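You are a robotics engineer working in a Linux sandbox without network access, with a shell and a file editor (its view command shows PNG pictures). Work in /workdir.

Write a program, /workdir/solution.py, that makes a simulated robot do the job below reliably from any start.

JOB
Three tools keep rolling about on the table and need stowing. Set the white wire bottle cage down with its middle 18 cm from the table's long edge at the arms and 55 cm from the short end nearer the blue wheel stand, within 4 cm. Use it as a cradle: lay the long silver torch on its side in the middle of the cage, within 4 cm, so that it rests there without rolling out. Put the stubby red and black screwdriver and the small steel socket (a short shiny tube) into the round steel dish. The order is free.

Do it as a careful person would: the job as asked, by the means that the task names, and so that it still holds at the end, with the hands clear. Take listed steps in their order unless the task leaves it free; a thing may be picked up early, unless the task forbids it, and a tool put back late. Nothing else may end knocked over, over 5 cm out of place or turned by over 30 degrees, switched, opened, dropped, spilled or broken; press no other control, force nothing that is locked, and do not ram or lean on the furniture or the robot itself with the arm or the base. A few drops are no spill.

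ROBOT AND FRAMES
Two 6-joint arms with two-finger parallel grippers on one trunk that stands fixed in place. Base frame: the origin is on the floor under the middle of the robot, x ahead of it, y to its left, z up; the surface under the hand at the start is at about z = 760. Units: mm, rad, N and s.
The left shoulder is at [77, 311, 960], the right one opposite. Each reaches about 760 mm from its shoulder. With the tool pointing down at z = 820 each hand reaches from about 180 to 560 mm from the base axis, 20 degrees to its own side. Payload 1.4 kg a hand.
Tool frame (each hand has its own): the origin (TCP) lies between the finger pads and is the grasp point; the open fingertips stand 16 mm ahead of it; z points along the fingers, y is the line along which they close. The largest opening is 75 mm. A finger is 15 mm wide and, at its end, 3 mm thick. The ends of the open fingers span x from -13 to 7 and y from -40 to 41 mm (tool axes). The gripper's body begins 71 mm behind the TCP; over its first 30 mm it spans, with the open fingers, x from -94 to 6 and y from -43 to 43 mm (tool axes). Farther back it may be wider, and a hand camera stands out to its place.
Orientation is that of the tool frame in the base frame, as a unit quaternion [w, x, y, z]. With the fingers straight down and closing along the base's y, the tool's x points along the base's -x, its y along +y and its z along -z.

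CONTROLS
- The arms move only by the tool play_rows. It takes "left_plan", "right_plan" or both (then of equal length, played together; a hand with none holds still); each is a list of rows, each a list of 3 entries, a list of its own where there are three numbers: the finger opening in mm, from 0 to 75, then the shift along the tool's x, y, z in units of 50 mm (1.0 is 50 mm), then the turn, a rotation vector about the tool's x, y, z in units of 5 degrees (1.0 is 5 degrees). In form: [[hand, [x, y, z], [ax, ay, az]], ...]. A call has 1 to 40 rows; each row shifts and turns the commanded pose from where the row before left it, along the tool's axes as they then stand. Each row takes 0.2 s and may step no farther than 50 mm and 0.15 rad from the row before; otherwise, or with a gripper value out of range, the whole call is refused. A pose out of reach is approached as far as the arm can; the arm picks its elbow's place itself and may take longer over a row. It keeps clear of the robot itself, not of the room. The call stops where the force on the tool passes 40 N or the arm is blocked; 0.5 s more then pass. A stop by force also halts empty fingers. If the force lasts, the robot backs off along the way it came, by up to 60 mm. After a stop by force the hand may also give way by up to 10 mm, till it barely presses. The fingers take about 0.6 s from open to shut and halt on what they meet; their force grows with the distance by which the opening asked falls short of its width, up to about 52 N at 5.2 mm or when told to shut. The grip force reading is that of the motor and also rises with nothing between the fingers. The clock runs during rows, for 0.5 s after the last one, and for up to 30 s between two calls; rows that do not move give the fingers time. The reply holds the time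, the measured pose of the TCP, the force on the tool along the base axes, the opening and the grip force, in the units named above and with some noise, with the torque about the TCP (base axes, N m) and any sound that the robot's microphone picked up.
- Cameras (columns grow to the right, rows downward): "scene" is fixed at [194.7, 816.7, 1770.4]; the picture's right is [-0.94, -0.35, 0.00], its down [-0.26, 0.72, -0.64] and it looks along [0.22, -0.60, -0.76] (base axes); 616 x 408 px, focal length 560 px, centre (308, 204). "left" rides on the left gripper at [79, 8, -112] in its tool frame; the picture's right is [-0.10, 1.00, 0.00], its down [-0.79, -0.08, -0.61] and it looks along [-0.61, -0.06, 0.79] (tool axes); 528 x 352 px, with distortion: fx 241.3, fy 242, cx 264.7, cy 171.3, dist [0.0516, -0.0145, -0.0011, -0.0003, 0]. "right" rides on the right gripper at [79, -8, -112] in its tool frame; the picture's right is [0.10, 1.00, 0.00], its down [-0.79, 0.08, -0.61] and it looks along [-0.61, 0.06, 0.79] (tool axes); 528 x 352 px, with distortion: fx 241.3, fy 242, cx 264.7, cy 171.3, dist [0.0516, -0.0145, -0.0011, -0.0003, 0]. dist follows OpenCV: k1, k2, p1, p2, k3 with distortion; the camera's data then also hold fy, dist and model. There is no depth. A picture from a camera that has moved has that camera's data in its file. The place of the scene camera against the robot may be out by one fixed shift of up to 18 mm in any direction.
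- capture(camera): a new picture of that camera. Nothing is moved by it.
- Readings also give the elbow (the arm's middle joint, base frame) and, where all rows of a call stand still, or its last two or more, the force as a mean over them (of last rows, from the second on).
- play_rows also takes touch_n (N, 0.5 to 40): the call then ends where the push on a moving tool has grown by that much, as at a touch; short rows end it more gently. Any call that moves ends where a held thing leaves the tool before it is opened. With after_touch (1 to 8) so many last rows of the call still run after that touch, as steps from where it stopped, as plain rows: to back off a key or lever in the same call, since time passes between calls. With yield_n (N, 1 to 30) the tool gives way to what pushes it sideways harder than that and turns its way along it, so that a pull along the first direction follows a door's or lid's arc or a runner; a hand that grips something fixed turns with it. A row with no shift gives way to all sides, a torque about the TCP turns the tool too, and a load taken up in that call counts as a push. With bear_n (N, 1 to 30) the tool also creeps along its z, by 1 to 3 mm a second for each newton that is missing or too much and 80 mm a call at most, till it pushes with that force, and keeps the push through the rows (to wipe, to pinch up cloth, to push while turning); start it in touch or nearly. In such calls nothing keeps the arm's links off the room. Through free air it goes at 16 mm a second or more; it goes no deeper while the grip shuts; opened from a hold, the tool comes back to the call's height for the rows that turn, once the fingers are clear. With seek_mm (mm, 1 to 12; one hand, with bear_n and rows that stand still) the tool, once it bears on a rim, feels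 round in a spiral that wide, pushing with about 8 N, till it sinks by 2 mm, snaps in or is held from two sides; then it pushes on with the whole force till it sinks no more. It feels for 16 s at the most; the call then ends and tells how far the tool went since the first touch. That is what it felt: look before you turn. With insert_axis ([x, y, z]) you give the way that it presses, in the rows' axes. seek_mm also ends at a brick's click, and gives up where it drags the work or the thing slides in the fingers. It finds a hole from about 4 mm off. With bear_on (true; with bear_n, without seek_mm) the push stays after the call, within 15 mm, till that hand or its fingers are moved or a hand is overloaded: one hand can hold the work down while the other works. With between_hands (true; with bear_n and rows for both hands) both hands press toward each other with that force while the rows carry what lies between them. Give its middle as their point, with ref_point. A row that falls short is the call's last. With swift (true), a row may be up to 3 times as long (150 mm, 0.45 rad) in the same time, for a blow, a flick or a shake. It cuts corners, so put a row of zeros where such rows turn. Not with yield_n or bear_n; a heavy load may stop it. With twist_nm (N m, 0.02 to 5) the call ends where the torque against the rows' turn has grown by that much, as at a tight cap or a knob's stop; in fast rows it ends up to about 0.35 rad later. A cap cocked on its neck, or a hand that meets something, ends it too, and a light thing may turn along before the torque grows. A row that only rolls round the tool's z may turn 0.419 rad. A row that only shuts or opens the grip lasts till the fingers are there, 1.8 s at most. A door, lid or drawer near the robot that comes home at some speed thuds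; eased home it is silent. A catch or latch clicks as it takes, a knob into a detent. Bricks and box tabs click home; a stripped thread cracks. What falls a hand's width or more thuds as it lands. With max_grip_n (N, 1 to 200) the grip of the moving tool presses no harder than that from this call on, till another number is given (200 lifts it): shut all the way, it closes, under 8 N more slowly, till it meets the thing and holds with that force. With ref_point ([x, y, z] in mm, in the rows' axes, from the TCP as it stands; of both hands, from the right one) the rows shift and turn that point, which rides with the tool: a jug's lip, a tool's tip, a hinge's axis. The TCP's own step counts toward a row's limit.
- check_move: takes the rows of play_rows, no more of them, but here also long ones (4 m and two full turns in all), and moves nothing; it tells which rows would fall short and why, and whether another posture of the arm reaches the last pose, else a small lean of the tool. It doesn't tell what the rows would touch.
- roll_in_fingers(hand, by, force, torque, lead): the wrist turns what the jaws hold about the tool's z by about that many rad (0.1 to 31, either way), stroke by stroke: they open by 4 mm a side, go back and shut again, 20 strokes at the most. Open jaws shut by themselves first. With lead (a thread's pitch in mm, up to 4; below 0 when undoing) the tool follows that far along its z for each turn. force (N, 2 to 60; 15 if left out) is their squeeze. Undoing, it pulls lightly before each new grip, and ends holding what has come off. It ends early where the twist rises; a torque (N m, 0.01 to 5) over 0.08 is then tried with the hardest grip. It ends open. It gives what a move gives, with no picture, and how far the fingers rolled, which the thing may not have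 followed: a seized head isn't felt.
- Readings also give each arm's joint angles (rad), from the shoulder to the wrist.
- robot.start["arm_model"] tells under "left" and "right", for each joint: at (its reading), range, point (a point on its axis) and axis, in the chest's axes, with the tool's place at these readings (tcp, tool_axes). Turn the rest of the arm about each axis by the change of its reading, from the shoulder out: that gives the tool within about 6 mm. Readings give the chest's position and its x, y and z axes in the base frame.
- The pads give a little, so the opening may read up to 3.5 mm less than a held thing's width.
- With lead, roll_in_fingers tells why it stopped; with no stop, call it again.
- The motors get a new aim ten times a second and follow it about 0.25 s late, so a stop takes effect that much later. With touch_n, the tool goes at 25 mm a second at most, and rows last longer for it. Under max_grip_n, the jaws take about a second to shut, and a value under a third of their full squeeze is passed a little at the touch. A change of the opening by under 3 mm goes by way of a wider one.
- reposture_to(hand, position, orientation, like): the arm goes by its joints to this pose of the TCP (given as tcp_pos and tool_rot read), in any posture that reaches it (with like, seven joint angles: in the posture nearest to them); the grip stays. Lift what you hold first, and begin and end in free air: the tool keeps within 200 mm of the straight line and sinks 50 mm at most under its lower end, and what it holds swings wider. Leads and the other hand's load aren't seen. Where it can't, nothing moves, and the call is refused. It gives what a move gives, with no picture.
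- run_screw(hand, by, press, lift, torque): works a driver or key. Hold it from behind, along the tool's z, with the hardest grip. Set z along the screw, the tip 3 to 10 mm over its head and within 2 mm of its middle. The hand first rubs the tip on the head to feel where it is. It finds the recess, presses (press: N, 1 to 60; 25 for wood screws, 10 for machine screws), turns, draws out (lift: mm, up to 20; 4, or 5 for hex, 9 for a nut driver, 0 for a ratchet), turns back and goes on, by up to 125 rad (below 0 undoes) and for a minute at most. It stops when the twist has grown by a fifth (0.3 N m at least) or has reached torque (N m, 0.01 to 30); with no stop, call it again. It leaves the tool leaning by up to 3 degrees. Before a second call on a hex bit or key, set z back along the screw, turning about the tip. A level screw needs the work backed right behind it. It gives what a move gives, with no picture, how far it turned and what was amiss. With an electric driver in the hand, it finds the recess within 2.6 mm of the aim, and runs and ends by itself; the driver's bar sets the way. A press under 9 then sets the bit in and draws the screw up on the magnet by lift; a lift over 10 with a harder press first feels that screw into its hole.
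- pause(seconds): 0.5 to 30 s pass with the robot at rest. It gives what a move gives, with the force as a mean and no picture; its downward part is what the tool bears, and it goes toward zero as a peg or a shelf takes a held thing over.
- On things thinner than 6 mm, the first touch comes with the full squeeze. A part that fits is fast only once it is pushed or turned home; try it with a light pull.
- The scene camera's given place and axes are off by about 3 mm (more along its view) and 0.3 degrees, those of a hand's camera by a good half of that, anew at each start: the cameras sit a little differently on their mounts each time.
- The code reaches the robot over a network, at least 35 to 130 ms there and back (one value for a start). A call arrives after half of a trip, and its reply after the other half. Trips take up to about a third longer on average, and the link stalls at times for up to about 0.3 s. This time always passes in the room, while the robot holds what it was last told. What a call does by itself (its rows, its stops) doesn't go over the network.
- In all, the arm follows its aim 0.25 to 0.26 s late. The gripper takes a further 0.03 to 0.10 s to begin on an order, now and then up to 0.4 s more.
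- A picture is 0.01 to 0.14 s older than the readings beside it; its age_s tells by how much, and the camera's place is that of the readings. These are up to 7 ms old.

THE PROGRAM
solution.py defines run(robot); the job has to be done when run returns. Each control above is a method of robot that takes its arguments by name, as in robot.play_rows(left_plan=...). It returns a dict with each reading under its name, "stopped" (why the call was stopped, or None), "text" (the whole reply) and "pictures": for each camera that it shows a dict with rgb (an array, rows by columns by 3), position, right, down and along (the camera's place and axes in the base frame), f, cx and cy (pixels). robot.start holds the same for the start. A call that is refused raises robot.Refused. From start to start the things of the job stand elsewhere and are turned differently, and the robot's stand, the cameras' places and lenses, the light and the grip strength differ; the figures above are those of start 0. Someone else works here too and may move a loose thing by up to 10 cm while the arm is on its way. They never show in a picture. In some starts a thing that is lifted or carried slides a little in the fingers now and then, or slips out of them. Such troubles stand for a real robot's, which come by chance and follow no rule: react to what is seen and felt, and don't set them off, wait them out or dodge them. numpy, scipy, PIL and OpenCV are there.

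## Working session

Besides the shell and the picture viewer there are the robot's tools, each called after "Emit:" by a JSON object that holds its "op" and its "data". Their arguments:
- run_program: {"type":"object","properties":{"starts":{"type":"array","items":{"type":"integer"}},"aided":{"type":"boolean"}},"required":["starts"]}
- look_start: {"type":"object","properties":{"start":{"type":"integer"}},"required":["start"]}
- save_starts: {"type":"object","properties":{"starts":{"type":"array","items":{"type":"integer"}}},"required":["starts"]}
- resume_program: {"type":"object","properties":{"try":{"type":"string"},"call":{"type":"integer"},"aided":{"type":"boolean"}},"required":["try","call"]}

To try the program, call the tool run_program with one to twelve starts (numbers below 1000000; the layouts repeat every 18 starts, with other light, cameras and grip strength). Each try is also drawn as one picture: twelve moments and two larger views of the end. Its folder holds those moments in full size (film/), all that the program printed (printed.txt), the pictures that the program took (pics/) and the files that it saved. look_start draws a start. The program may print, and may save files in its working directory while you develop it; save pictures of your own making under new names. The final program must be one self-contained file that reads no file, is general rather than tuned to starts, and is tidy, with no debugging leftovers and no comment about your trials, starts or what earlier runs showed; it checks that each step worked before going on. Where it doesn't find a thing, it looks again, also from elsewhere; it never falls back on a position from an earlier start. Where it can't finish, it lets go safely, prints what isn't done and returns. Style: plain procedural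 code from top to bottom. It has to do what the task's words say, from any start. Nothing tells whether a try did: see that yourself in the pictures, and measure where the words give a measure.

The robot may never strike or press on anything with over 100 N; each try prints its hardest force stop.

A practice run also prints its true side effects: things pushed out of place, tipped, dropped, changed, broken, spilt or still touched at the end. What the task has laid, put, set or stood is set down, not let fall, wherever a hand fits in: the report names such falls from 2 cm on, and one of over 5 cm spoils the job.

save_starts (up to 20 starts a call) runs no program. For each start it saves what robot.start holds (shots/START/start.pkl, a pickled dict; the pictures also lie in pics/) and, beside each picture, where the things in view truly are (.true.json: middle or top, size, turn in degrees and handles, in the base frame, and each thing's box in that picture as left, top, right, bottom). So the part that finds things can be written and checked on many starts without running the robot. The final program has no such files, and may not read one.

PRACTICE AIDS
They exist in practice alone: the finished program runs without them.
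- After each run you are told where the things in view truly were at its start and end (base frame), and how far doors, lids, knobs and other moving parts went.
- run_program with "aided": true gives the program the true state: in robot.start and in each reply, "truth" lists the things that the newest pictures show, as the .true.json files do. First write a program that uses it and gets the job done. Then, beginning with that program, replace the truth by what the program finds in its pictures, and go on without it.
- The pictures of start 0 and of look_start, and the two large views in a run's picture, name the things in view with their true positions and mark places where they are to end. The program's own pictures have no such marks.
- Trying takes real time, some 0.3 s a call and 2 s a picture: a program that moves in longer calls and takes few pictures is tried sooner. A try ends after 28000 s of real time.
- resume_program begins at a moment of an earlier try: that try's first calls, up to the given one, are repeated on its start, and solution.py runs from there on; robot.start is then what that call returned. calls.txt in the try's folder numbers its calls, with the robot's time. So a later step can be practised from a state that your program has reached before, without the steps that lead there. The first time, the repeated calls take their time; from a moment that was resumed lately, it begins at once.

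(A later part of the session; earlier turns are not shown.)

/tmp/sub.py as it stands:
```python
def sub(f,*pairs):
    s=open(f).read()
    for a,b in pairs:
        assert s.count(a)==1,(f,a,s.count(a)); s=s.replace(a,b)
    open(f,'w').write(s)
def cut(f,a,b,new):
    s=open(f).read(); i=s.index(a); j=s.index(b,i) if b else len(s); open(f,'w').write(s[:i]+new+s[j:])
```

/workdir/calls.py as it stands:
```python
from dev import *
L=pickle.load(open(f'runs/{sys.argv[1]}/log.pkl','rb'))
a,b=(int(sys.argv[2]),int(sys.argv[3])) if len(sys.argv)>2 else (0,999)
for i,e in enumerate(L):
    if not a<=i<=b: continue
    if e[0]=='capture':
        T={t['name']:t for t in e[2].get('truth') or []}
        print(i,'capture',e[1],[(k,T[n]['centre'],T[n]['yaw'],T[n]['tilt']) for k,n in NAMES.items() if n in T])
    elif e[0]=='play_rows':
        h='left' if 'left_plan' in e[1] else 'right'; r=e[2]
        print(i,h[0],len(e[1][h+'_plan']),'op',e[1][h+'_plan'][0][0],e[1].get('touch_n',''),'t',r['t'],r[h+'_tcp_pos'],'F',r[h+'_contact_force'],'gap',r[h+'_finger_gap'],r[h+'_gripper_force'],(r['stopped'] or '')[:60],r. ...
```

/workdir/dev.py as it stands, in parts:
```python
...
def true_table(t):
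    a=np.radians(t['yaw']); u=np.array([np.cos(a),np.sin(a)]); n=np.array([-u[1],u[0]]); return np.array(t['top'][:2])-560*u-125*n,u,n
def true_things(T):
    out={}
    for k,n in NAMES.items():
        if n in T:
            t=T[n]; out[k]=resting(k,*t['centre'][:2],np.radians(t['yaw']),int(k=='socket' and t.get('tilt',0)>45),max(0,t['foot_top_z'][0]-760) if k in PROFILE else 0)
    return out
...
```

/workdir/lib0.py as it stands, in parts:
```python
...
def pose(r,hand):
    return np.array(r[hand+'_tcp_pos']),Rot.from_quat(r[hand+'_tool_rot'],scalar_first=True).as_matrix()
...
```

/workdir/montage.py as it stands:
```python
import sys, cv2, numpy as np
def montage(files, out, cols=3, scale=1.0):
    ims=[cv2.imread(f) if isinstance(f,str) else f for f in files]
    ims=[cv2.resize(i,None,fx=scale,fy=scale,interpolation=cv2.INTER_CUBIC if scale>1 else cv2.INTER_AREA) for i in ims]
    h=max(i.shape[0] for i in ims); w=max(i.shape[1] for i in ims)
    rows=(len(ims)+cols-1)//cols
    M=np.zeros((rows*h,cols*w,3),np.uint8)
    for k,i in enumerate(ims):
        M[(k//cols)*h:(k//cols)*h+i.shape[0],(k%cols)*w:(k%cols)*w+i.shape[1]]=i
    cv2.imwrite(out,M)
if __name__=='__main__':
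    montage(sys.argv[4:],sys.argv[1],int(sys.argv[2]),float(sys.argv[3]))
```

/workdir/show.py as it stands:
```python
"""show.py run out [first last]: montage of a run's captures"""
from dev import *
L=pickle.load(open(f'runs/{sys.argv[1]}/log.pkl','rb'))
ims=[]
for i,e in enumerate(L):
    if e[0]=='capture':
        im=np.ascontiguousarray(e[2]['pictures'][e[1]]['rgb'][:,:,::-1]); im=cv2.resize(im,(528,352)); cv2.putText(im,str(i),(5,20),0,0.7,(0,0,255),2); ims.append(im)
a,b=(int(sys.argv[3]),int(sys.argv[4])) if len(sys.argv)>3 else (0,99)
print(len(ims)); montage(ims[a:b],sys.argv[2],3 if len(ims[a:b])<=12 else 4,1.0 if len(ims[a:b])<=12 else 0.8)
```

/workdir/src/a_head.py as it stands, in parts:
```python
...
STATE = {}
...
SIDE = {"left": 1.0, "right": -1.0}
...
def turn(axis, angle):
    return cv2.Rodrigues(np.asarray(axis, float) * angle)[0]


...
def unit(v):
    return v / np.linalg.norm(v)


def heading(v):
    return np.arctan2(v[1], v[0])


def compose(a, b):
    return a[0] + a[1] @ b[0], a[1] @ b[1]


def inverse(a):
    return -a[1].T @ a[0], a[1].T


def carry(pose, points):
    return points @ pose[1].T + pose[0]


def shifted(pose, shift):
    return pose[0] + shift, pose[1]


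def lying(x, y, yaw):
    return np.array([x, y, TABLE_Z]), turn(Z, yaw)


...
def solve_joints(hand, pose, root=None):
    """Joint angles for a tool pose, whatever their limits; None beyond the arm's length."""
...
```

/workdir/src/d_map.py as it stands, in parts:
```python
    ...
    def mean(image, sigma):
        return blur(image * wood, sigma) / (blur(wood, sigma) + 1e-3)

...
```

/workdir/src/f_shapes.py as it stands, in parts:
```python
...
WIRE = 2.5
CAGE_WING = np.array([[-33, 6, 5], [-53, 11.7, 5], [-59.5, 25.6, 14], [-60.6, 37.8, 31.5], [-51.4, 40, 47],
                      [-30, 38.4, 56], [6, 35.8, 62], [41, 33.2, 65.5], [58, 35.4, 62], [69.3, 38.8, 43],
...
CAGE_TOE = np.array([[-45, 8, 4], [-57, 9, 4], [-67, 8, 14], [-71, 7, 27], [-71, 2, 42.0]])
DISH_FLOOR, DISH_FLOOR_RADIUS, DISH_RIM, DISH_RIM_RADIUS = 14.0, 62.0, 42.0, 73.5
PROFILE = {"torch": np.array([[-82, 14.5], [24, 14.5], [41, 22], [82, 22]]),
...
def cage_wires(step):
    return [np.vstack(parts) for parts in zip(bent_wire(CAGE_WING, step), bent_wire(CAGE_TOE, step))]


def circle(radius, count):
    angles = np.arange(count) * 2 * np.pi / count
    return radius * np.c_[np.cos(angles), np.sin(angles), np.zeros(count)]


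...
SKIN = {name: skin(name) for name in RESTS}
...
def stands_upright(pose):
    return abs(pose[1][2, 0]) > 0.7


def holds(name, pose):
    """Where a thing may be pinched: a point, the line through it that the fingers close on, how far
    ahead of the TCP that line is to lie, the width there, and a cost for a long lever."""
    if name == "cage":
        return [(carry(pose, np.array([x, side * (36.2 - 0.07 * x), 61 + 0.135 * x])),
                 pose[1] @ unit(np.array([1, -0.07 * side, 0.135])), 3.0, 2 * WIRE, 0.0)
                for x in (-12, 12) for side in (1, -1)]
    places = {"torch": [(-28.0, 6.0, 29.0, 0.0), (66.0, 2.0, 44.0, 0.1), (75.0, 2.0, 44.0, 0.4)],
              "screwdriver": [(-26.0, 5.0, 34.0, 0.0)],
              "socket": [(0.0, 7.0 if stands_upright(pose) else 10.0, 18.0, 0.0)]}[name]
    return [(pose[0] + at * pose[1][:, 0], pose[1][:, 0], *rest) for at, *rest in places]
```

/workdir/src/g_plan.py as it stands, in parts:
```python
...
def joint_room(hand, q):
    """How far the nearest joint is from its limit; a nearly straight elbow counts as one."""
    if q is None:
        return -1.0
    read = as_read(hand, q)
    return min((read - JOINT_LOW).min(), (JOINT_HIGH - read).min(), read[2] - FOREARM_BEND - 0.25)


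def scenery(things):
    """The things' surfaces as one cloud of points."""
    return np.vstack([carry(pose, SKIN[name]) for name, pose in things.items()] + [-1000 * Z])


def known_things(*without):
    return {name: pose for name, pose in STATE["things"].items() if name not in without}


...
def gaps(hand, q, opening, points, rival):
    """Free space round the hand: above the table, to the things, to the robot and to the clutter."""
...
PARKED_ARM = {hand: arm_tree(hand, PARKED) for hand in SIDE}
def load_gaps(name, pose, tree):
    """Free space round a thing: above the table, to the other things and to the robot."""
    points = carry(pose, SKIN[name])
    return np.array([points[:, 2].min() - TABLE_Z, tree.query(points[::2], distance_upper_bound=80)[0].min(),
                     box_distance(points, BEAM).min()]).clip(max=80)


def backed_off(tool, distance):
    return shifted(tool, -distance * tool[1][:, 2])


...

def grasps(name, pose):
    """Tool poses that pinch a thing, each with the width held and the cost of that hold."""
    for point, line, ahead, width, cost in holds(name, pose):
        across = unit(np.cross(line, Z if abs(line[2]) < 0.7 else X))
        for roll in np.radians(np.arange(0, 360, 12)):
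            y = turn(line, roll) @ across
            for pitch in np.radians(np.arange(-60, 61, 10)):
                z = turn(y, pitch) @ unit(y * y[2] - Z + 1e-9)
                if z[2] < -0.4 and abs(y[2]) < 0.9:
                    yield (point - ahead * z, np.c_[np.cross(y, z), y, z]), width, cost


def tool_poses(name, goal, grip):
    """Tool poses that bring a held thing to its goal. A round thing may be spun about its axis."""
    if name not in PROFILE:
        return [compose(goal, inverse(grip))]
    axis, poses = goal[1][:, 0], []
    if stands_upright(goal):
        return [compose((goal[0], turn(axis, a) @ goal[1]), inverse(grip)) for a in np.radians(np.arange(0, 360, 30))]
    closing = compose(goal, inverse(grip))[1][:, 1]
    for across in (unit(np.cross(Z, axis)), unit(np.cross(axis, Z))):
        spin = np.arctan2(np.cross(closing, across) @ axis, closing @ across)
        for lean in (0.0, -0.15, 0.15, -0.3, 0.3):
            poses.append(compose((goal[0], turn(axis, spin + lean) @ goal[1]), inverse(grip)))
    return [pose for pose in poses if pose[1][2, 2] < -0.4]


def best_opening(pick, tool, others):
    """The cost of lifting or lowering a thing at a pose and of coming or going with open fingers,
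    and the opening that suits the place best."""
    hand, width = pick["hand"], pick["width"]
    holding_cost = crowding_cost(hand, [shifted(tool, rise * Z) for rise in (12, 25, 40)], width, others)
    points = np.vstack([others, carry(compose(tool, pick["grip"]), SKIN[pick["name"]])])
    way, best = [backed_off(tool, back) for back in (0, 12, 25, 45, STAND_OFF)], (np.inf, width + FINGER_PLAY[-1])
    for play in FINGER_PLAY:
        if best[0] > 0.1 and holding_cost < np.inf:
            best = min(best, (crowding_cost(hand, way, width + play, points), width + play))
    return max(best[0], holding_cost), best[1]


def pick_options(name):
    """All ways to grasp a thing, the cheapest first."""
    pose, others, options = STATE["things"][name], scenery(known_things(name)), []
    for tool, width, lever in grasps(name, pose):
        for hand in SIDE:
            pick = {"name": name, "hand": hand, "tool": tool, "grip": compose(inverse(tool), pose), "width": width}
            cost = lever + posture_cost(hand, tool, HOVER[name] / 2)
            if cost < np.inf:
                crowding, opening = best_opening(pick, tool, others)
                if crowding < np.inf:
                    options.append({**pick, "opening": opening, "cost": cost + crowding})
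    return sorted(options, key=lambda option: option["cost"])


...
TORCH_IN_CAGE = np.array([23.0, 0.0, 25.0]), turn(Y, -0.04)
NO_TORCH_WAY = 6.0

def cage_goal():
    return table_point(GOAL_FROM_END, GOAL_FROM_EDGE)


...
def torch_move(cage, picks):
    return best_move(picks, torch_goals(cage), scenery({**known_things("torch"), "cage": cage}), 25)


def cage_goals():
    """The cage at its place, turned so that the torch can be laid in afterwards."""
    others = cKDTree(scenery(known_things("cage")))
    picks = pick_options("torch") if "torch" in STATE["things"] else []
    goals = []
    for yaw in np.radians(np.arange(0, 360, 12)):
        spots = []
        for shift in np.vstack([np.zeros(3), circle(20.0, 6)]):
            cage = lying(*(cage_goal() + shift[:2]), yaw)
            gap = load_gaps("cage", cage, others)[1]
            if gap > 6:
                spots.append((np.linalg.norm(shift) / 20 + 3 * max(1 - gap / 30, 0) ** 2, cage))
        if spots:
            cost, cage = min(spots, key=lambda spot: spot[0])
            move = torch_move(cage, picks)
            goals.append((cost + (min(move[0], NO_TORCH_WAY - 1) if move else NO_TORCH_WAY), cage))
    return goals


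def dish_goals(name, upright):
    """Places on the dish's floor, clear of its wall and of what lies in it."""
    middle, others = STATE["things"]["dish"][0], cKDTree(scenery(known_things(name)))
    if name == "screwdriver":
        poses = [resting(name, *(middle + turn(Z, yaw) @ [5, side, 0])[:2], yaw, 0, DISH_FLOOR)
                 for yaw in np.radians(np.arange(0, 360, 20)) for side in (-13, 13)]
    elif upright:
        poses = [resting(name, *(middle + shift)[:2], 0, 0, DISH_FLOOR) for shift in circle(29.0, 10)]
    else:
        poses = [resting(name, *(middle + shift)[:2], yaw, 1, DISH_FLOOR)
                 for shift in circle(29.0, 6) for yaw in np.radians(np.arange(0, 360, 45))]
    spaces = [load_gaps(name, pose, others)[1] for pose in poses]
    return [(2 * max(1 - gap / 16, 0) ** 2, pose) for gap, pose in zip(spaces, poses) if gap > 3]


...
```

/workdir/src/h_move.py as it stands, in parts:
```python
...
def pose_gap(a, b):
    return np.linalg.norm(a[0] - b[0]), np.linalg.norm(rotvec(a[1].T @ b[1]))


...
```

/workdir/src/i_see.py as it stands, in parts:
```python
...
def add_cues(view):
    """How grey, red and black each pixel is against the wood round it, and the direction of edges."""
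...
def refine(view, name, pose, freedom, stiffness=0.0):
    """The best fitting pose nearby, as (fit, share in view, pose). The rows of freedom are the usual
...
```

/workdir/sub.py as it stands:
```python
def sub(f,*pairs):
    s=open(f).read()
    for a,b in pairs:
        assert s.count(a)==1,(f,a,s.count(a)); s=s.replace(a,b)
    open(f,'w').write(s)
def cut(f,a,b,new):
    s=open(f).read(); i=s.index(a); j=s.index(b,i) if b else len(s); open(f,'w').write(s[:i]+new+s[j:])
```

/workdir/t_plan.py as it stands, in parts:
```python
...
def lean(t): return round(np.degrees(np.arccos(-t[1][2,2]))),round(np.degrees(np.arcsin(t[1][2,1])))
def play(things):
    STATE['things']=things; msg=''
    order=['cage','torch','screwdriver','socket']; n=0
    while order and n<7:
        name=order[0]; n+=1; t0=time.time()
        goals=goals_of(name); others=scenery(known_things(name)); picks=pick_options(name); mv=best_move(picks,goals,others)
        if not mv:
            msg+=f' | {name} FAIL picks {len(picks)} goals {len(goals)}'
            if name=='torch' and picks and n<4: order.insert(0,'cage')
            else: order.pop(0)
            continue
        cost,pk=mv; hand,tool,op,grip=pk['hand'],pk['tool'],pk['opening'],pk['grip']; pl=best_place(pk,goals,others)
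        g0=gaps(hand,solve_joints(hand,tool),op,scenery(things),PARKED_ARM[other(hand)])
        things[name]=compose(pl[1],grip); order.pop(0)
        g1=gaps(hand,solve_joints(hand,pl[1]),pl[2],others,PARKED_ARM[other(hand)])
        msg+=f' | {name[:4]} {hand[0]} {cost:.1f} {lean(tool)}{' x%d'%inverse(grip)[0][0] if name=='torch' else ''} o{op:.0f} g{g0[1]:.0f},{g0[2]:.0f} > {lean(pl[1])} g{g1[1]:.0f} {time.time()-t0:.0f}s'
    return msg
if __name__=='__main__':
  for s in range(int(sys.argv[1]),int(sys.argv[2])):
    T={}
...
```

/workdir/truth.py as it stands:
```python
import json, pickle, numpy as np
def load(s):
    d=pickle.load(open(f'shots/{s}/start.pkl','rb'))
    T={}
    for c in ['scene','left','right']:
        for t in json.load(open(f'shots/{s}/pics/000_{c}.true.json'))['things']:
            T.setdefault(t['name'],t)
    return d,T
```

```bash
cd /workdir && export OMP_NUM_THREADS=1 && python calls.py 011_start18 12 34 | cut -c1-170; python show.py 011_start18 v/a.png 5 11
```

```text
12 capture right [('cage', [722.0, 216.0, 794.0], 103.0, 0), ('torch', [400.0, 18.0, 782.0], -145.0, 0), ('screwdriver', [278.0, -117.0, 776.0], -70.0, 0), ('socket', [35
13 r 11 op 75.0  t 32.4 [259.0, -438.5, 1010.4] F [1.0, -0.9, 1.6] gap 75.2 0.1  
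14 l 29 op 75.0  t 38.8 [632.8, 264.5, 886.3] F [-5.3, -0.4, -0.3] gap 75.2 0.0  
15 capture left [('cage', [722.0, 216.0, 794.0], 103.0, 0), ('torch', [400.0, 18.0, 782.0], -145.0, 0), ('screwdriver', [278.0, -117.0, 776.0], -70.0, 0), ('socket', [354
16 l 3 op 35.0  t 40.3 [653.1, 246.9, 853.5] F [-11.3, -0.9, -0.1] gap 34.8 0.1  
17 l 5 op 35.0 15.0 t 41.4 [654.9, 245.1, 847.4] F [3.9, 0.3, -0.8] gap 34.8 0.0 stopped in row 2 (left hand): the force on the tool changed  
18 l 5 op 35.0 28.0 t 43.8 [670.7, 224.7, 819.7] F [-7.0, 0.3, 0.3] gap 34.8 0.0  
19 l 1 op 35.0  t 44.6 [676.2, 224.8, 816.2] F [-10.4, 0.2, -0.2] gap 34.8 0.1  
20 l 1 op 35.0  t 45.5 [672.8, 225.4, 809.8] F [1.7, 0.4, 0.0] gap 34.8 0.0  
21 l 1 op 35.0  t 46.2 [670.6, 224.6, 807.5] F [5.1, 0.6, -0.2] gap 34.8 0.0  
22 l 2 op 10.0  t 47.4 [670.1, 224.1, 807.1] F [1.1, 0.5, 0.0] gap 10.0 0.0  
23 l 2 op 0.0  t 48.6 [669.8, 224.4, 810.5] F [-0.1, 0.7, 0.2] gap 3.6 52.2  
24 l 3 op 0.0  t 50.0 [666.9, 224.2, 820.1] F [-9.0, 1.4, -2.3] gap 3.6 51.9  
25 l 15 op 0.0  t 53.6 [542.6, 9.1, 853.9] F [6.1, -3.2, -0.9] gap 3.4 52.4  
26 capture left [('cage', [561.0, -1.0, 803.0], 94.0, 35), ('torch', [400.0, 18.0, 782.0], -145.0, 0), ('screwdriver', [278.0, -117.0, 776.0], -70.0, 0), ('socket', [354.
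27 l 1 op 0.0  t 59.1 [541.7, 10.3, 853.7] F [-3.0, 0.8, -0.7] gap 3.4 52.1  
28 l 1 op 0.0  t 59.9 [543.5, 8.5, 855.4] F [-5.7, 1.8, -0.5] gap 3.4 52.5  
29 l 1 op 0.0  t 60.7 [543.1, 7.5, 854.9] F [-3.7, 0.9, -0.2] gap 3.4 51.9  
30 l 1 op 0.0  t 61.5 [542.4, 8.5, 850.0] F [-3.2, 1.4, -0.8] gap 3.4 51.8  
31 l 2 op 0.0  t 62.5 [547.4, 4.0, 844.4] F [4.0, -0.7, 3.1] gap 3.4 52.3  
32 l 1 op 0.0  t 63.3 [548.9, 5.5, 842.3] F [-6.9, 2.6, 3.3] gap 3.4 52.1  
33 l 1 op 0.0  t 64.2 [547.4, 3.8, 841.6] F [-7.1, 2.9, 3.1] gap 3.4 51.6  
34 l 1 op 0.0  t 65.0 [547.3, 4.1, 841.6] F [0.5, -0.1, 5.8] gap 3.4 51.8  
11
```

```bash
cd /workdir && export OMP_NUM_THREADS=1 && python - <<'E'
from sub import *
cut('src/f_shapes.py','CAGE_WING =','DISH_FLOOR, DISH','''CAGE_WING = np.array([[-36, 8.5, 4.5], [-53, 11.7, 6], [-59.5, 25.1, 14], [-60.6, 37.8, 34], [-51.4, 39.5, 47],
                      [-28, 37.9, 56], [5.5, 35.3, 62], [42, 33.2, 65.5], [58.5, 35.9, 62], [69.3, 39.3, 44.5],
                      [69.5, 31, 19.5], [60, 13, 6], [37.5, 8, 4], [1.5, 8.5, 3.5], [-29.5, 8, 3.5]])
CAGE_TOE = np.array([[-45, 8, 5.5], [-60, 8, 6], [-68.5, 8, 9.5], [-73, 8.5, 23.5], [-71, 0, 42.5]])
# A straight wire rolls between the fingers, so the cage is held by a flat bend: its point, its normal and a cost.
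CAGE_BENDS = [((-72, 0, 33), (1, 0, 0), 0.0),
              ((64, 38, 52), (-0.1, 1, 0.06), 0.3), ((64, -38, 52), (0.1, 1, -0.06), 0.3),
              ((-53, 39, 44), (0.12, 1, -0.15), 0.6), ((-53, -39, 44), (-0.12, 1, 0.15), 0.6)]
''')
cut('src/f_shapes.py','def holds(',None,'''def holds(name, pose):
    """Where a thing may be pinched: a point, the line along which the fingers close, how far ahead
    of the TCP the point is to lie, the width there, and a cost for a poor hold."""
    if name == "cage":
        return [(carry(pose, np.array(point)), side * pose[1] @ unit(np.array(normal)), 0.0, 2 * WIRE, cost)
                for point, normal, cost in CAGE_BENDS for side in (1, -1)]
    places = {"torch": [(-28.0, 6.0, 29.0, 1.5), (66.0, 2.0, 44.0, 0.0), (75.0, 2.0, 44.0, 0.3)],
              "screwdriver": [(-26.0, 5.0, 34.0, 0.0)],
              "socket": [(0.0, 7.0 if stands_upright(pose) else 10.0, 18.0, 0.0)]}[name]
    axis = pose[1][:, 0]
    across = unit(np.cross(axis, X if stands_upright(pose) else Z))
    return [(pose[0] + at * axis, turn(axis, roll) @ across, *rest)
            for at, *rest in places for roll in np.radians(np.arange(0, 360, 12))]
''')
cut('src/g_plan.py','def grasps(','def tool_poses','''def grasps(name, pose):
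    """Tool poses that pinch a thing, each with the width held and the cost of that hold."""
    for point, y, ahead, width, cost in holds(name, pose):
        for pitch in np.radians(np.arange(-60, 61, 10)):
            z = turn(y, pitch) @ unit(y * y[2] - Z + 1e-9)
            if z[2] < -0.4 and abs(y[2]) < 0.9:
                yield (point - ahead * z, np.c_[np.cross(y, z), y, z]), width, cost


''')
sub('t_plan.py',("""{' x%d'%inverse(grip)[0][0] if name=='torch' else ''}""","""{' x%d'%inverse(grip)[0][0] if name in('torch','cage') else ''}"""),
("order=['cage','torch','screwdriver','socket']","order=['screwdriver','socket','cage','torch']"))
E
(python t_plan.py 0 9 > /tmp/p0.txt 2>&1 &) ; python t_plan.py 9 18 > /tmp/p1.txt 2>&1; sleep 20; cat /tmp/p0.txt /tmp/p1.txt
```

```text
0  | scre r 0.7 (10, 0) o64 g13,46 > (10, 0) g9 3s | sock r 0.2 (10, 0) o48 g13,65 > (10, 0) g10 6s | cage FAIL picks 0 goals 30 | torch FAIL picks 108 goals 1
1  | scre r 0.7 (0, 0) o64 g13,39 > (0, 0) g9 2s | sock r 0.2 (10, 0) o48 g13,33 > (10, 0) g10 3s | cage FAIL picks 0 goals 30 | torch FAIL picks 97 goals 1
2  | scre l 0.7 (0, 0) o64 g13,20 > (0, 0) g9 5s | sock l 0.2 (10, 0) o48 g13,42 > (10, 0) g10 3s | cage l 0.7 (11, 3) x64 o35 g13,148 > (11, 3) g54 7s | torc l 0.3 (0, 0) x75 o74 g12,66 > (1, 0) g17 2s
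3  | scre r 0.7 (0, 0) o64 g13,31 > (0, 0) g9 4s | sock r 0.2 (10, 0) o48 g13,48 > (10, 0) g10 5s | cage l 6.7 (41, -8) x-52 o35 g14,172 > (41, -8) g30 4s | torc r 5.6 (30, 0) x-30 o59 g12,139 > (29, 0) g0 2s
4  | scre r 0.7 (0, 0) o64 g13,31 > (0, 0) g9 4s | sock r 0.2 (10, 0) o48 g13,108 > (10, 0) g10 6s | cage l 7.0 (22, 8) x-53 o35 g13,224 > (22, 8) g28 3s | torch FAIL picks 73 goals 1
5  | scre r 0.7 (0, 0) o64 g13,23 > (0, 0) g9 4s | sock r 2.3 (10, 0) o48 g13,10 > (10, 0) g3 1s | cage l 1.3 (20, -3) x64 o35 g12,189 > (20, -3) g28 5s | torc l 0.5 (0, 0) x66 o74 g12,207 > (9, 9) g8 2s
6  | scre l 3.5 (0, 0) o44 g3,10 > (9, 9) g8 2s | sock l 0.2 (10, 0) o48 g13,70 > (10, 0) g10 4s | cage l 5.3 (3, 3) x63 o35 g13,181 > (3, 3) g100 3s | torc l 8.0 (32, 12) x-30 o39 g3,13 > (29, 0) g0 1s
7  | scre r 1.1 (0, 0) o64 g13,14 > (9, 9) g8 3s | sock r 0.7 (10, 0) o48 g13,11 > (10, 0) g9 4s | cage l 6.6 (50, 0) x-72 o15 g2,163 > (50, 0) g17 4s | torc l 0.7 (0, 0) x75 o74 g12,221 > (17, -17) g17 1s
8  | scre r 1.2 (10, 0) o64 g13,8 > (10, 0) g9 1s | sock r 2.2 (10, 0) o48 g13,14 > (10, 0) g6 2s | cage l 2.8 (22, 8) x-53 o35 g9,170 > (22, 8) g12 3s | torc l 0.8 (10, 0) x74 o74 g12,200 > (19, -17) g15 1s
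9  | scre r 0.9 (10, 0) o64 g11,21 > (10, 0) g9 1s | sock r 0.5 (20, 0) o48 g11,19 > (20, 0) g12 2s | cage l 2.3 (30, 3) x63 o35 g13,186 > (30, 3) g44 4s | torc l 1.3 (0, 0) x66 o74 g12,211 > (17, 17) g6 2s
10  | scre r 1.2 (0, 0) o64 g11,121 > (0, 0) g9 3s | sock r 0.2 (10, 0) o48 g13,85 > (10, 0) g10 6s | cage r 8.4 (51, -8) x-53 o35 g13,169 > (51, -8) g22 4s | torch FAIL picks 110 goals 1
11  | scre r 1.4 (10, 0) o53 g7,22 > (10, 0) g9 1s | sock r 0.2 (10, 0) o48 g12,65 > (10, 0) g11 3s | cage l 1.9 (20, 0) x-71 o35 g10,196 > (20, 0) g54 6s | torc r 1.3 (30, 0) x76 o74 g12,65 > (31, 0) g8 2s
12  | scre l 0.7 (10, 0) o64 g13,58 > (10, 0) g8 4s | sock l 0.4 (20, 0) o48 g13,137 > (20, 0) g13 3s | cage l 0.7 (3, -3) x64 o35 g13,212 > (3, -3) g51 7s | torc l 0.4 (0, 0) x66 o74 g12,20 > (1, 0) g9 2s
13  | scre r 1.3 (10, 0) o53 g7,82 > (10, 0) g8 3s | sock r 0.4 (10, 0) o48 g13,20 > (10, 0) g9 4s | cage r 1.5 (30, -3) x63 o35 g13,191 > (30, -3) g38 5s | torc l 0.7 (0, 0) x75 o74 g12,129 > (17, 17) g17 2s
14  | scre r 0.8 (10, 0) o64 g13,20 > (10, 0) g9 1s | sock r 0.3 (10, 0) o48 g13,20 > (10, 0) g10 3s | cage l 1.9 (20, 3) x63 o35 g13,211 > (20, 3) g23 5s | torc r 1.3 (30, 0) x76 o74 g12,101 > (31, 0) g8 2s
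15  | scre l 0.7 (10, 0) o64 g13,60 > (10, 0) g8 4s | sock l 0.2 (10, 0) o48 g13,187 > (10, 0) g10 3s | cage l 0.6 (3, 3) x63 o35 g13,171 > (3, 3) g92 7s | torc l 0.3 (0, 0) x75 o74 g12,55 > (1, 0) g18 2s
16  | scre r 0.7 (10, 0) o64 g13,30 > (10, 0) g9 2s | sock r 0.2 (10, 0) o48 g13,108 > (10, 0) g10 8s | cage l 3.6 (51, 8) x-53 o35 g13,184 > (51, 8) g26 5s | torc r 1.3 (30, 0) x76 o74 g12,111 > (31, 0) g8 2s
17  | scre l 1.1 (0, 0) o64 g13,15 > (9, 9) g8 3s | sock l 0.3 (10, 0) o48 g13,35 > (10, 0) g10 5s | cage l 0.8 (3, -3) x63 o35 g13,84 > (3, -3) g66 6s | torc l 0.4 (0, 0) x75 o74 g12,16 > (1, 0) g18 1s
```

```bash
cd /workdir && export OMP_NUM_THREADS=1 && python - <<'E'
from sub import *
cut('src/f_shapes.py','def holds(',None,'''def holds(name, pose):
    """Where a thing may be pinched: a point, the line along which the fingers close, how far ahead
    of the TCP the point is to lie, the width there, a cost for a poor hold, and how the thing turns
    as the fingers shut. The light cage tilts till the pinched bend lies flat between them."""
    axis = pose[1][:, 0]
    if name == "cage":
        tilts = [(bend, angle) for bend in CAGE_BENDS for angle in (0.0, 0.25, 0.5) if bend[0][1] or not angle]
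        tilts = [(*bend, angle, turn(axis, -angle * np.sign(bend[0][1]))) for bend, angle in tilts]
        return [(carry(pose, np.array(point)), side * tilt @ pose[1] @ unit(np.array(normal)), 0.0, 2 * WIRE,
                 cost + 2 * angle, tilt) for point, normal, cost, angle, tilt in tilts for side in (1, -1)]
    places = {"torch": [(-28.0, 6.0, 29.0, 3.0), (66.0, 2.0, 44.0, 0.0), (75.0, 2.0, 44.0, 0.3)],
              "screwdriver": [(-26.0, 5.0, 34.0, 0.0)],
              "socket": [(0.0, 7.0 if stands_upright(pose) else 10.0, 18.0, 0.0)]}[name]
    across = unit(np.cross(axis, X if stands_upright(pose) else Z))
    return [(pose[0] + at * axis, turn(axis, roll) @ across, *rest, np.eye(3))
            for at, *rest in places for roll in np.radians(np.arange(0, 360, 12))]
''')
cut('src/g_plan.py','def grasps(','def tool_poses','''def grasps(name, pose):
    """Tool poses that pinch a thing, each with the thing's pose once held, the width and the cost of that hold."""
    for point, y, ahead, width, cost, tilt in holds(name, pose):
        for pitch in np.radians(np.arange(-60, 61, 10)):
            z = turn(y, pitch) @ unit(y * y[2] - Z + 1e-9)
            if z[2] < -0.4 and abs(y[2]) < 0.9:
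                yield (point - ahead * z, np.c_[np.cross(y, z), y, z]), compose((point, tilt), shifted(pose, -point)), width, cost


''')
sub('src/g_plan.py',
('''def best_opening(pick, tool, others):
    """The cost of lifting or lowering a thing at a pose and of coming or going with open fingers,''','''def best_opening(pick, tool, pose, others):
    """The cost of lifting or lowering a thing at its pose and of coming or going with open fingers,'''),
('carry(compose(tool, pick["grip"]), SKIN[pick["name"]])])','carry(pose, SKIN[pick["name"]])])'),
('for tool, width, lever in grasps(name, pose):','for tool, held, width, lever in grasps(name, pose):'),
('"grip": compose(inverse(tool), pose), "width": width}','"grip": compose(inverse(tool), held), "width": width}'),
('''crowding, opening = best_opening(pick, tool, others)
                if''','''crowding, opening = best_opening(pick, tool, pose, others)
                if'''),
('''crowding, opening = best_opening(pick, tool, others)
        if''','''crowding, opening = best_opening(pick, tool, compose(tool, pick["grip"]), others)
        if'''),
)
cut('src/g_plan.py','def cage_goals','def dish_goals','''def cage_goals():
    """The cage at its place, turned so that the torch can be laid in afterwards, or at least nearer to that."""
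    others = cKDTree(scenery(known_things("cage")))
    picks = pick_options("torch") if "torch" in STATE["things"] else []
    goals, torch_costs = [], []
    for yaw in np.radians(np.arange(0, 360, 12)):
        spots = []
        for shift in np.vstack([np.zeros(3), circle(18.0, 6)]):
            cage = lying(*(cage_goal() + shift[:2]), yaw)
            gap = load_gaps("cage", cage, others)[1]
            if gap > 6:
                spots.append((np.linalg.norm(shift) / 20 + 3 * max(1 - gap / 30, 0) ** 2, cage))
        if spots:
            goals.append(min(spots, key=lambda spot: spot[0]))
            torch_costs.append((torch_move(goals[-1][1], picks) or [20.0])[0])
    return [(cost + min(torch_cost + (SECOND_MOVE + pose_gap(cage, turned)[1]) * (turned is not cage)
                        for torch_cost, (_, turned) in zip(torch_costs, goals)), cage) for cost, cage in goals]


''')
sub('src/g_plan.py',('NO_TORCH_WAY = 6.0','SECOND_MOVE = 2.0'))
sub('t_plan.py',("""        things[name]=compose(pl[1],grip); order.pop(0)
""","""        things[name]=compose(pl[1],grip); order.pop(0)
        if name=='cage':
            tc=(torch_move(things['cage'],pick_options('torch')) or [20])[0]
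            msg+=f' [{tc:.1f}/{min(c for c,_ in goals):.1f} yaw {np.degrees(heading(things["cage"][1][:,0])):.0f}]'
            if tc>min(c for c,_ in goals)+SECOND_MOVE: order.insert(0,'cage')
"""),("order=['screwdriver','socket','cage','torch']","order=['cage','torch']"),("STATE['things']=things;","STATE['things']={k:v for k,v in things.items() if k not in('socket','screwdriver')}; things=STATE['things'];"))
E
(python t_plan.py 0 9 > /tmp/p0.txt 2>&1 &) ; python t_plan.py 9 18 > /tmp/p1.txt 2>&1; sleep 20; cat /tmp/p0.txt /tmp/p1.txt
```

```text
0  [0.7/0.7 yaw 84] | cage l 3.8 (38, -25) x64 o35 g8,193 > (27, 3) g48 7s | torc l 0.7 (0, 0) x75 o74 g12,54 > (17, -17) g17 2s
1  [1.3/0.8 yaw 180] | cage l 4.5 (38, -25) x64 o35 g7,175 > (27, 3) g23 7s | torc r 1.3 (30, 0) x76 o74 g12,136 > (31, 0) g8 2s
2  [0.3/0.3 yaw -84] | cage l 0.7 (11, 3) x64 o35 g13,148 > (11, 3) g54 9s | torc l 0.3 (0, 0) x75 o74 g12,66 > (1, 0) g17 2s
3  [6.8/0.7 yaw 36] | cage l 5.2 (41, -8) x-52 o35 g14,172 > (41, -8) g15 6s [0.7/0.7 yaw 84] | cage r 1.7 (22, -8) x-52 o35 g13,176 > (22, -8) g30 6s | torc l 0.7 (0, 0) x75 o74 g12,216 > (17, -17) g17 2s
4  [20.0/1.3 yaw -108] | cage l 5.6 (30, 0) x-71 o35 g9,217 > (30, 0) g36 4s [1.8/0.9 yaw -144] | cage r 2.4 (20, 3) x64 o35 g13,188 > (20, 3) g48 5s | torc l 1.8 (10, 0) x65 o74 g12,186 > (19, 17) g6 1s
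5  [0.5/0.4 yaw -144] | cage l 1.3 (20, -3) x64 o35 g12,189 > (20, -3) g28 7s | torc l 0.5 (0, 0) x66 o74 g12,207 > (9, 9) g8 2s
6  [7.3/7.3 yaw -108] | cage l 7.6 (3, 3) x63 o35 g13,181 > (3, 3) g39 4s | torc l 7.3 (16, -12) x-28 o48 g7,10 > (9, 0) g0 1s
7  [0.4/0.4 yaw 84] | cage l 2.9 (41, 11) x64 o35 g10,176 > (39, -3) g44 6s | torc l 0.4 (0, 0) x75 o74 g12,221 > (9, -9) g17 2s
8  [0.8/0.5 yaw 60] | cage l 2.6 (30, -23) x-52 o35 g13,197 > (20, -8) g56 5s | torc l 0.8 (10, 0) x74 o74 g12,200 > (19, -17) g15 1s
9  [1.3/0.5 yaw -156] | cage l 2.3 (30, 3) x63 o35 g13,186 > (30, 3) g44 7s | torc l 1.3 (0, 0) x66 o74 g12,211 > (17, 17) g6 2s
10  [1.3/1.3 yaw 168] | cage l 3.3 (41, 11) x64 o35 g10,190 > (39, -3) g18 6s | torc r 1.3 (30, 0) x76 o74 g12,99 > (31, 0) g8 2s
11  [1.3/0.4 yaw -96] | cage l 1.9 (20, 0) x-71 o35 g10,196 > (20, 0) g54 9s | torc r 1.3 (30, 0) x76 o74 g12,65 > (31, 0) g8 2s
12  [0.4/0.4 yaw 96] | cage l 0.7 (3, -3) x64 o35 g13,212 > (3, -3) g51 9s | torc l 0.4 (0, 0) x66 o74 g12,20 > (1, 0) g9 2s
13  [0.7/0.7 yaw -144] | cage r 1.5 (30, -3) x63 o35 g13,191 > (30, -3) g51 7s | torc l 0.7 (0, 0) x75 o74 g12,129 > (17, 17) g17 2s
14  [1.3/0.8 yaw 168] | cage l 1.9 (20, 3) x63 o35 g13,211 > (20, 3) g23 7s | torc r 1.3 (30, 0) x76 o74 g12,101 > (31, 0) g8 2s
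15  [0.3/0.3 yaw 72] | cage l 0.6 (3, 3) x63 o35 g13,171 > (3, 3) g92 9s | torc l 0.3 (0, 0) x75 o74 g12,55 > (1, 0) g18 2s
16  [1.3/0.7 yaw -108] | cage l 3.6 (51, 8) x-53 o35 g13,184 > (51, 8) g26 7s | torc r 1.3 (30, 0) x76 o74 g12,111 > (31, 0) g8 2s
17  [0.4/0.4 yaw -24] | cage l 0.8 (3, -3) x63 o35 g13,84 > (3, -3) g66 9s | torc l 0.4 (0, 0) x75 o74 g12,16 > (1, 0) g18 1s
```

```bash
cd /workdir && export OMP_NUM_THREADS=1 && python - <<'E'
from t_plan import *
s=6;T={}
for k in range(s,78,18): T={**load(k)[1],**T}
STATE.update(offset={h:np.zeros(6) for h in SIDE},table=true_table(T['table front strip']))
STATE['things']=true_things(T)
for k,v in STATE['things'].items(): print(k,v[0],np.degrees(heading(v[1][:,0])))
print(cage_goal(),STATE['table'])
del STATE['things']['screwdriver']
for p in pick_options('torch')[:12]: print(p['hand'],p['cost'],lean(p['tool']),inverse(p['grip'])[0],p['opening'])
E
cp shots/6/pics/*scene.png v/a.png 2>/dev/null || ls shots/6 shots/6/*
```

```text
cage [415. 433. 760.] 84.0
torch [213.  343.  779.6] 95.0
screwdriver [226.  149.  776.5] -97.0
socket [299. -91. 774.] 130.0
dish [397. 131. 760.] 89.0
[370. 350.] (array([190., 900.]), array([ 0., -1.]), array([1., 0.]))
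left 4.228440411005723 (12, -12) [-27.63  -1.25   5.86] 48.0
left 4.303189130161032 (16, -12) [-28.67  -1.24   5.83] 48.0
left 4.4378557144751705 (16, -12) [-26.59  -1.21   5.7 ] 48.0
left 5.492306502995265 (23, -12) [-29.7   -1.2    5.63] 39.0
left 5.61010150136962 (23, 12) [-29.7   -1.2    5.63] 39.0
left 5.633024045401565 (16, 12) [-28.67  -1.24   5.83] 39.0
left 5.722932995489494 (32, -12) [-30.67  -1.12   5.26] 39.0
left 5.772166463712132 (23, -12) [-25.6   -1.14   5.38] 39.0
left 6.311386363408955 (32, 12) [-30.67  -1.12   5.26] 39.0
```

View /workdir/v/a.png

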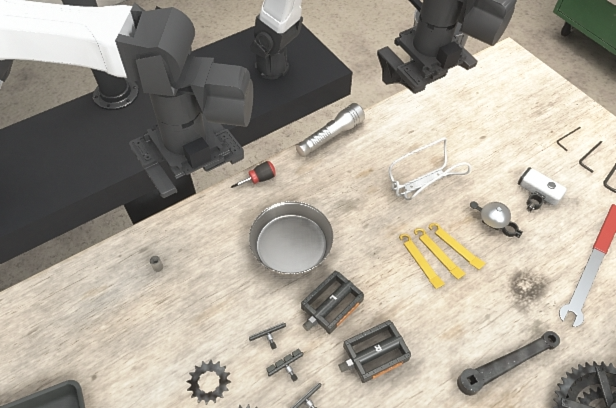

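```bash
cd /workdir && export OMP_NUM_THREADS=1 && python - <<'E'
from t_plan import *
s=6;T={}
for k in range(s,78,18): T={**load(k)[1],**T}
STATE.update(offset={h:np.zeros(6) for h in SIDE},table=true_table(T['table front strip']))
STATE['things']=true_things(T)
pose=STATE['things']['torch']; pts=scenery({'torch':pose})
for tool,held,w,c in grasps('torch',pose):
    if c==0 and abs(tool[1][2,1])<0.6 and tool[1][0,2]<0.05 and abs(tool[1][2,0])<0.4:
        q=solve_joints('left',tool); q2=solve_joints('left',backed_off(tool,90))
        print(lean(tool),tool[1][:,0],'room %.2f %.2f'%(joint_room('left',q),joint_room('left',q2)),q,gaps('left',q,54,pts,PARKED_ARM['right']))
E
```

```text
(20, 0) [-0.08  0.94 -0.34] room -0.16 -0.28 [-0.71  0.1   2.59  0.66  1.29 -2.22] [  8.07   2.5  -11.27 231.01]
(10, 0) [-0.09  0.98 -0.17] room 0.00 -0.07 [-0.57 -0.    2.68  0.54  1.42 -2.06] [  8.62   2.5  -10.67 229.76]
(0, 0) [-0.09  1.    0.  ] room 0.17 0.17 [-0.41 -0.05  2.76  0.43  1.57 -1.89] [  9.62   2.5  -17.15 228.72]
(10, 0) [-0.09  0.98  0.17] room 0.25 0.44 [-0.23 -0.02  2.81  0.33  1.74 -1.72] [  8.62   2.5  -16.04 227.29]
(20, 0) [-0.08  0.94  0.34] room 0.23 0.44 [-0.06  0.07  2.82  0.26  1.92 -1.55] [  8.07   2.5  -14.94 226.15]
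(23, -12) [-0.16  0.93 -0.33] room -0.03 -0.09 [-0.62  0.25  2.43  0.81  1.37 -2.09] [  2.19   2.98  -2.57 202.13]
(16, -12) [-0.13  0.98 -0.17] room 0.11 0.08 [-0.49  0.18  2.51  0.71  1.49 -1.95] [  2.72   2.98  -4.61 198.81]
(12, -12) [-0.1   0.99  0.  ] room 0.24 0.26 [-0.35  0.15  2.58  0.62  1.62 -1.82] [  3.7    2.98  -3.24 197.04]
(16, -12) [-0.06  0.98  0.17] room 0.38 0.46 [-0.21  0.17  2.62  0.54  1.77 -1.68] [  2.72   2.98  -2.19 196.86]
(23, -12) [-0.02  0.94  0.33] room 0.41 0.56 [-0.07  0.24  2.64  0.48  1.91 -1.54] [  2.19   2.98  -1.5  198.29]
(31, -24) [-0.25  0.92 -0.31] room 0.09 0.05 [-0.55  0.42  2.27  0.97  1.42 -1.97] [ -2.77   2.62   6.45 166.73]
(26, -24) [-0.18  0.97 -0.16] room 0.19 0.18 [-0.44  0.37  2.33  0.88  1.53 -1.87] [ -2.27   2.62   8.58 164.35]
(24, -24) [-0.11  0.99  0.  ] room 0.30 0.33 [-0.32  0.35  2.39  0.81  1.65 -1.76] [ -1.35   2.62   9.42 163.13]
(26, -24) [-0.04  0.99  0.16] room 0.41 0.38 [-0.2   0.36  2.44  0.75  1.78 -1.65] [ -2.27   2.62   9.54 158.07]
(31, -24) [0.03 0.95 0.31] room 0.52 0.41 [-0.08  0.41  2.46  0.7   1.91 -1.54] [ -2.77   2.62   9.29 161.46]
(40, -36) [-0.32  0.91 -0.28] room 0.18 0.04 [-0.51  0.61  2.09  1.14  1.46 -1.88] [ -6.57   2.62   9.43 132.89]
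(37, -36) [-0.23  0.96 -0.14] room 0.27 0.11 [-0.41  0.57  2.15  1.07  1.56 -1.79] [ -6.13   2.62   9.73 130.68]
(36, -36) [-0.13  0.99  0.  ] room 0.35 0.16 [-0.3   0.55  2.21  1.    1.67 -1.71] [ -5.31   2.62  10.19 132.26]
(37, -36) [-0.03  0.99  0.14] room 0.44 0.21 [-0.19  0.56  2.25  0.95  1.78 -1.62] [ -6.13   2.62  10.78 124.01]
(40, -36) [0.08 0.96 0.28] room 0.53 0.25 [-0.09  0.59  2.29  0.9   1.89 -1.53] [ -6.57   2.62  11.44 127.87]
(20, 0) [ 0.08 -0.94 -0.34] room 0.30 0.50 [-0.56 -0.07  2.76  0.29  1.88  1.08] [  8.07   2.5  -13.79 233.27]
(10, 0) [ 0.09 -0.98 -0.17] room 0.38 0.57 [-0.7   0.    2.68  0.36  1.71  0.95] [  8.62   2.5  -14.84 234.76]
(0, 0) [ 0.09 -1.   -0.  ] room 0.47 0.63 [-0.82  0.12  2.59  0.44  1.57  0.84] [  9.62   2.5  -15.93 236.31]
(10, 0) [ 0.09 -0.98  0.17] room 0.58 0.57 [-0.91  0.25  2.48  0.54  1.45  0.74] [  8.62   2.5  -17.05 237.22]
(20, 0) [ 0.08 -0.94  0.34] room 0.70 0.48 [-0.98  0.4   2.36  0.66  1.35  0.65] [  8.07   2.5  -13.59 238.13]
(23, 12) [ 0.02 -0.94 -0.33] room 0.49 0.55 [-0.48  0.12  2.57  0.51  1.97  1.17] [  2.19   2.98  -1.18 200.35]
(16, 12) [ 0.06 -0.98 -0.17] room 0.55 0.54 [-0.61  0.18  2.51  0.56  1.82  1.06] [  2.72   2.98  -1.32 202.38]
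(12, 12) [ 0.1  -0.99 -0.  ] room 0.63 0.50 [-0.72  0.26  2.43  0.62  1.69  0.96] [  3.7    2.98  -1.84 205.84]
(16, 12) [ 0.13 -0.98  0.17] room 0.72 0.44 [-0.82  0.37  2.34  0.71  1.57  0.87] [  2.72   2.98  -2.73 210.64]
(23, 12) [ 0.16 -0.93  0.33] room 0.73 0.36 [-0.9   0.49  2.24  0.8   1.47  0.79] [  2.19   2.98  -3.95 216.62]
(31, 24) [-0.03 -0.95 -0.31] room 0.68 0.39 [-0.43  0.33  2.38  0.72  2.03  1.25] [ -2.77   2.62   7.98 160.85]
(26, 24) [ 0.04 -0.99 -0.16] room 0.73 0.37 [-0.54  0.36  2.33  0.76  1.9   1.16] [ -2.27   2.62   7.8  161.8 ]
(24, 24) [ 0.11 -0.99 -0.  ] room 0.72 0.33 [-0.65  0.43  2.26  0.82  1.78  1.07] [ -1.35   2.62   9.08 165.49]
(26, 24) [ 0.18 -0.97  0.16] room 0.65 0.28 [-0.75  0.51  2.19  0.89  1.67  1.  ] [ -2.27   2.62  10.11 171.81]
(31, 24) [ 0.25 -0.92  0.31] room 0.57 0.21 [-0.83  0.61  2.11  0.96  1.57  0.92] [ -2.77   2.62   9.82 180.55]
(40, 36) [-0.08 -0.96 -0.28] room 0.59 0.20 [-0.4   0.53  2.19  0.94  2.07  1.32] [ -6.57   2.62  11.18 126.58]
(37, 36) [ 0.03 -0.99 -0.14] room 0.56 0.18 [-0.5   0.56  2.14  0.98  1.95  1.25] [ -6.13   2.62  10.36 133.14]
(36, 36) [ 0.13 -0.99 -0.  ] room 0.51 0.15 [-0.6   0.61  2.09  1.02  1.84  1.18] [ -5.31   2.62   8.53 134.4 ]
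(37, 36) [ 0.23 -0.96  0.14] room 0.46 0.10 [-0.7   0.67  2.03  1.07  1.74  1.11] [ -6.13   2.62   7.95 138.39]
(40, 36) [ 0.32 -0.91  0.28] room 0.40 0.04 [-0.79  0.75  1.97  1.13  1.63  1.05] [ -6.57   2.62   8.85 149.8 ]
```

```bash
cd /workdir && export OMP_NUM_THREADS=1 && python - <<'E'
from dev import *
from scipy.spatial import ConvexHull
P=cage_wires(1.0)[0]
H=ConvexHull(P); com=P.mean(0); print('com',com)
A={}
for eq,s in zip(H.equations,H.simplices):
    a=np.linalg.norm(np.cross(P[s[1]]-P[s[0]],P[s[2]]-P[s[0]]))/2
    if a>350: print(np.round(a),eq,'roll',np.degrees(np.arctan2(eq[1],-eq[2])).round(1),'pitch',np.degrees(np.arcsin(eq[0])).round(1))
for w in pickle.load(open('data/011_start18.pkl','rb'))[-2:]:
    STATE['table']=w['table']; w['free']=w['free'].astype(np.float32); add_cues(w); t=w['truth']['bottle cage']
    for roll in (-0.55,0,0.55):
        R=turn(Z,np.radians(t['yaw']))@turn(X,roll); p=np.array(t['centre'])-R@[0,0,34]
        f,sh,pose=refine(w,'cage',(p,R),np.diag([3,3,3,.05,.05,.05]),0.002)
        print(roll,f,sh,pose[0]-[0,0,760],np.degrees(Rotation.from_matrix(pose[1]).as_euler('ZYX')))
E
```

```text
com [-3.61  0.   29.19]
1255.0 [ -0.32  -0.     0.95 -62.98] roll -180.0 pitch -18.7
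714.0 [-0.    0.52 -0.86 -1.66] roll 31.2 pitch -0.1
714.0 [-0.   -0.52 -0.86 -1.66] roll -31.2 pitch -0.1
419.0 [ 0.01  0.   -1.    3.47] roll 0.0 pitch 0.7
406.0 [ 0.01  0.   -1.    3.47] roll 0.0 pitch 0.7
-0.55 0.14297706 0.22141814 [607.78  -7.65   6.34] [ 96.45   2.13 -24.1 ]
0 0.3417639 0.1936637 [590.38 -19.16  -8.27] [99.61  5.75  4.35]
0.55 0.2976739 0.15729949 [570.28 -16.47   7.06] [102.1    2.5   33.96]
-0.55 0.13267031 0.14615081 [604.78 -40.35   4.72] [ 59.4   -4.03 -34.57]
0 0.23190638 0.11759872 [592.85 -40.41   0.47] [52.29 -1.64 -2.53]
0.55 0.046729937 0.11111303 [580.52 -27.45   6.23] [54.95  0.46 31.16]
```

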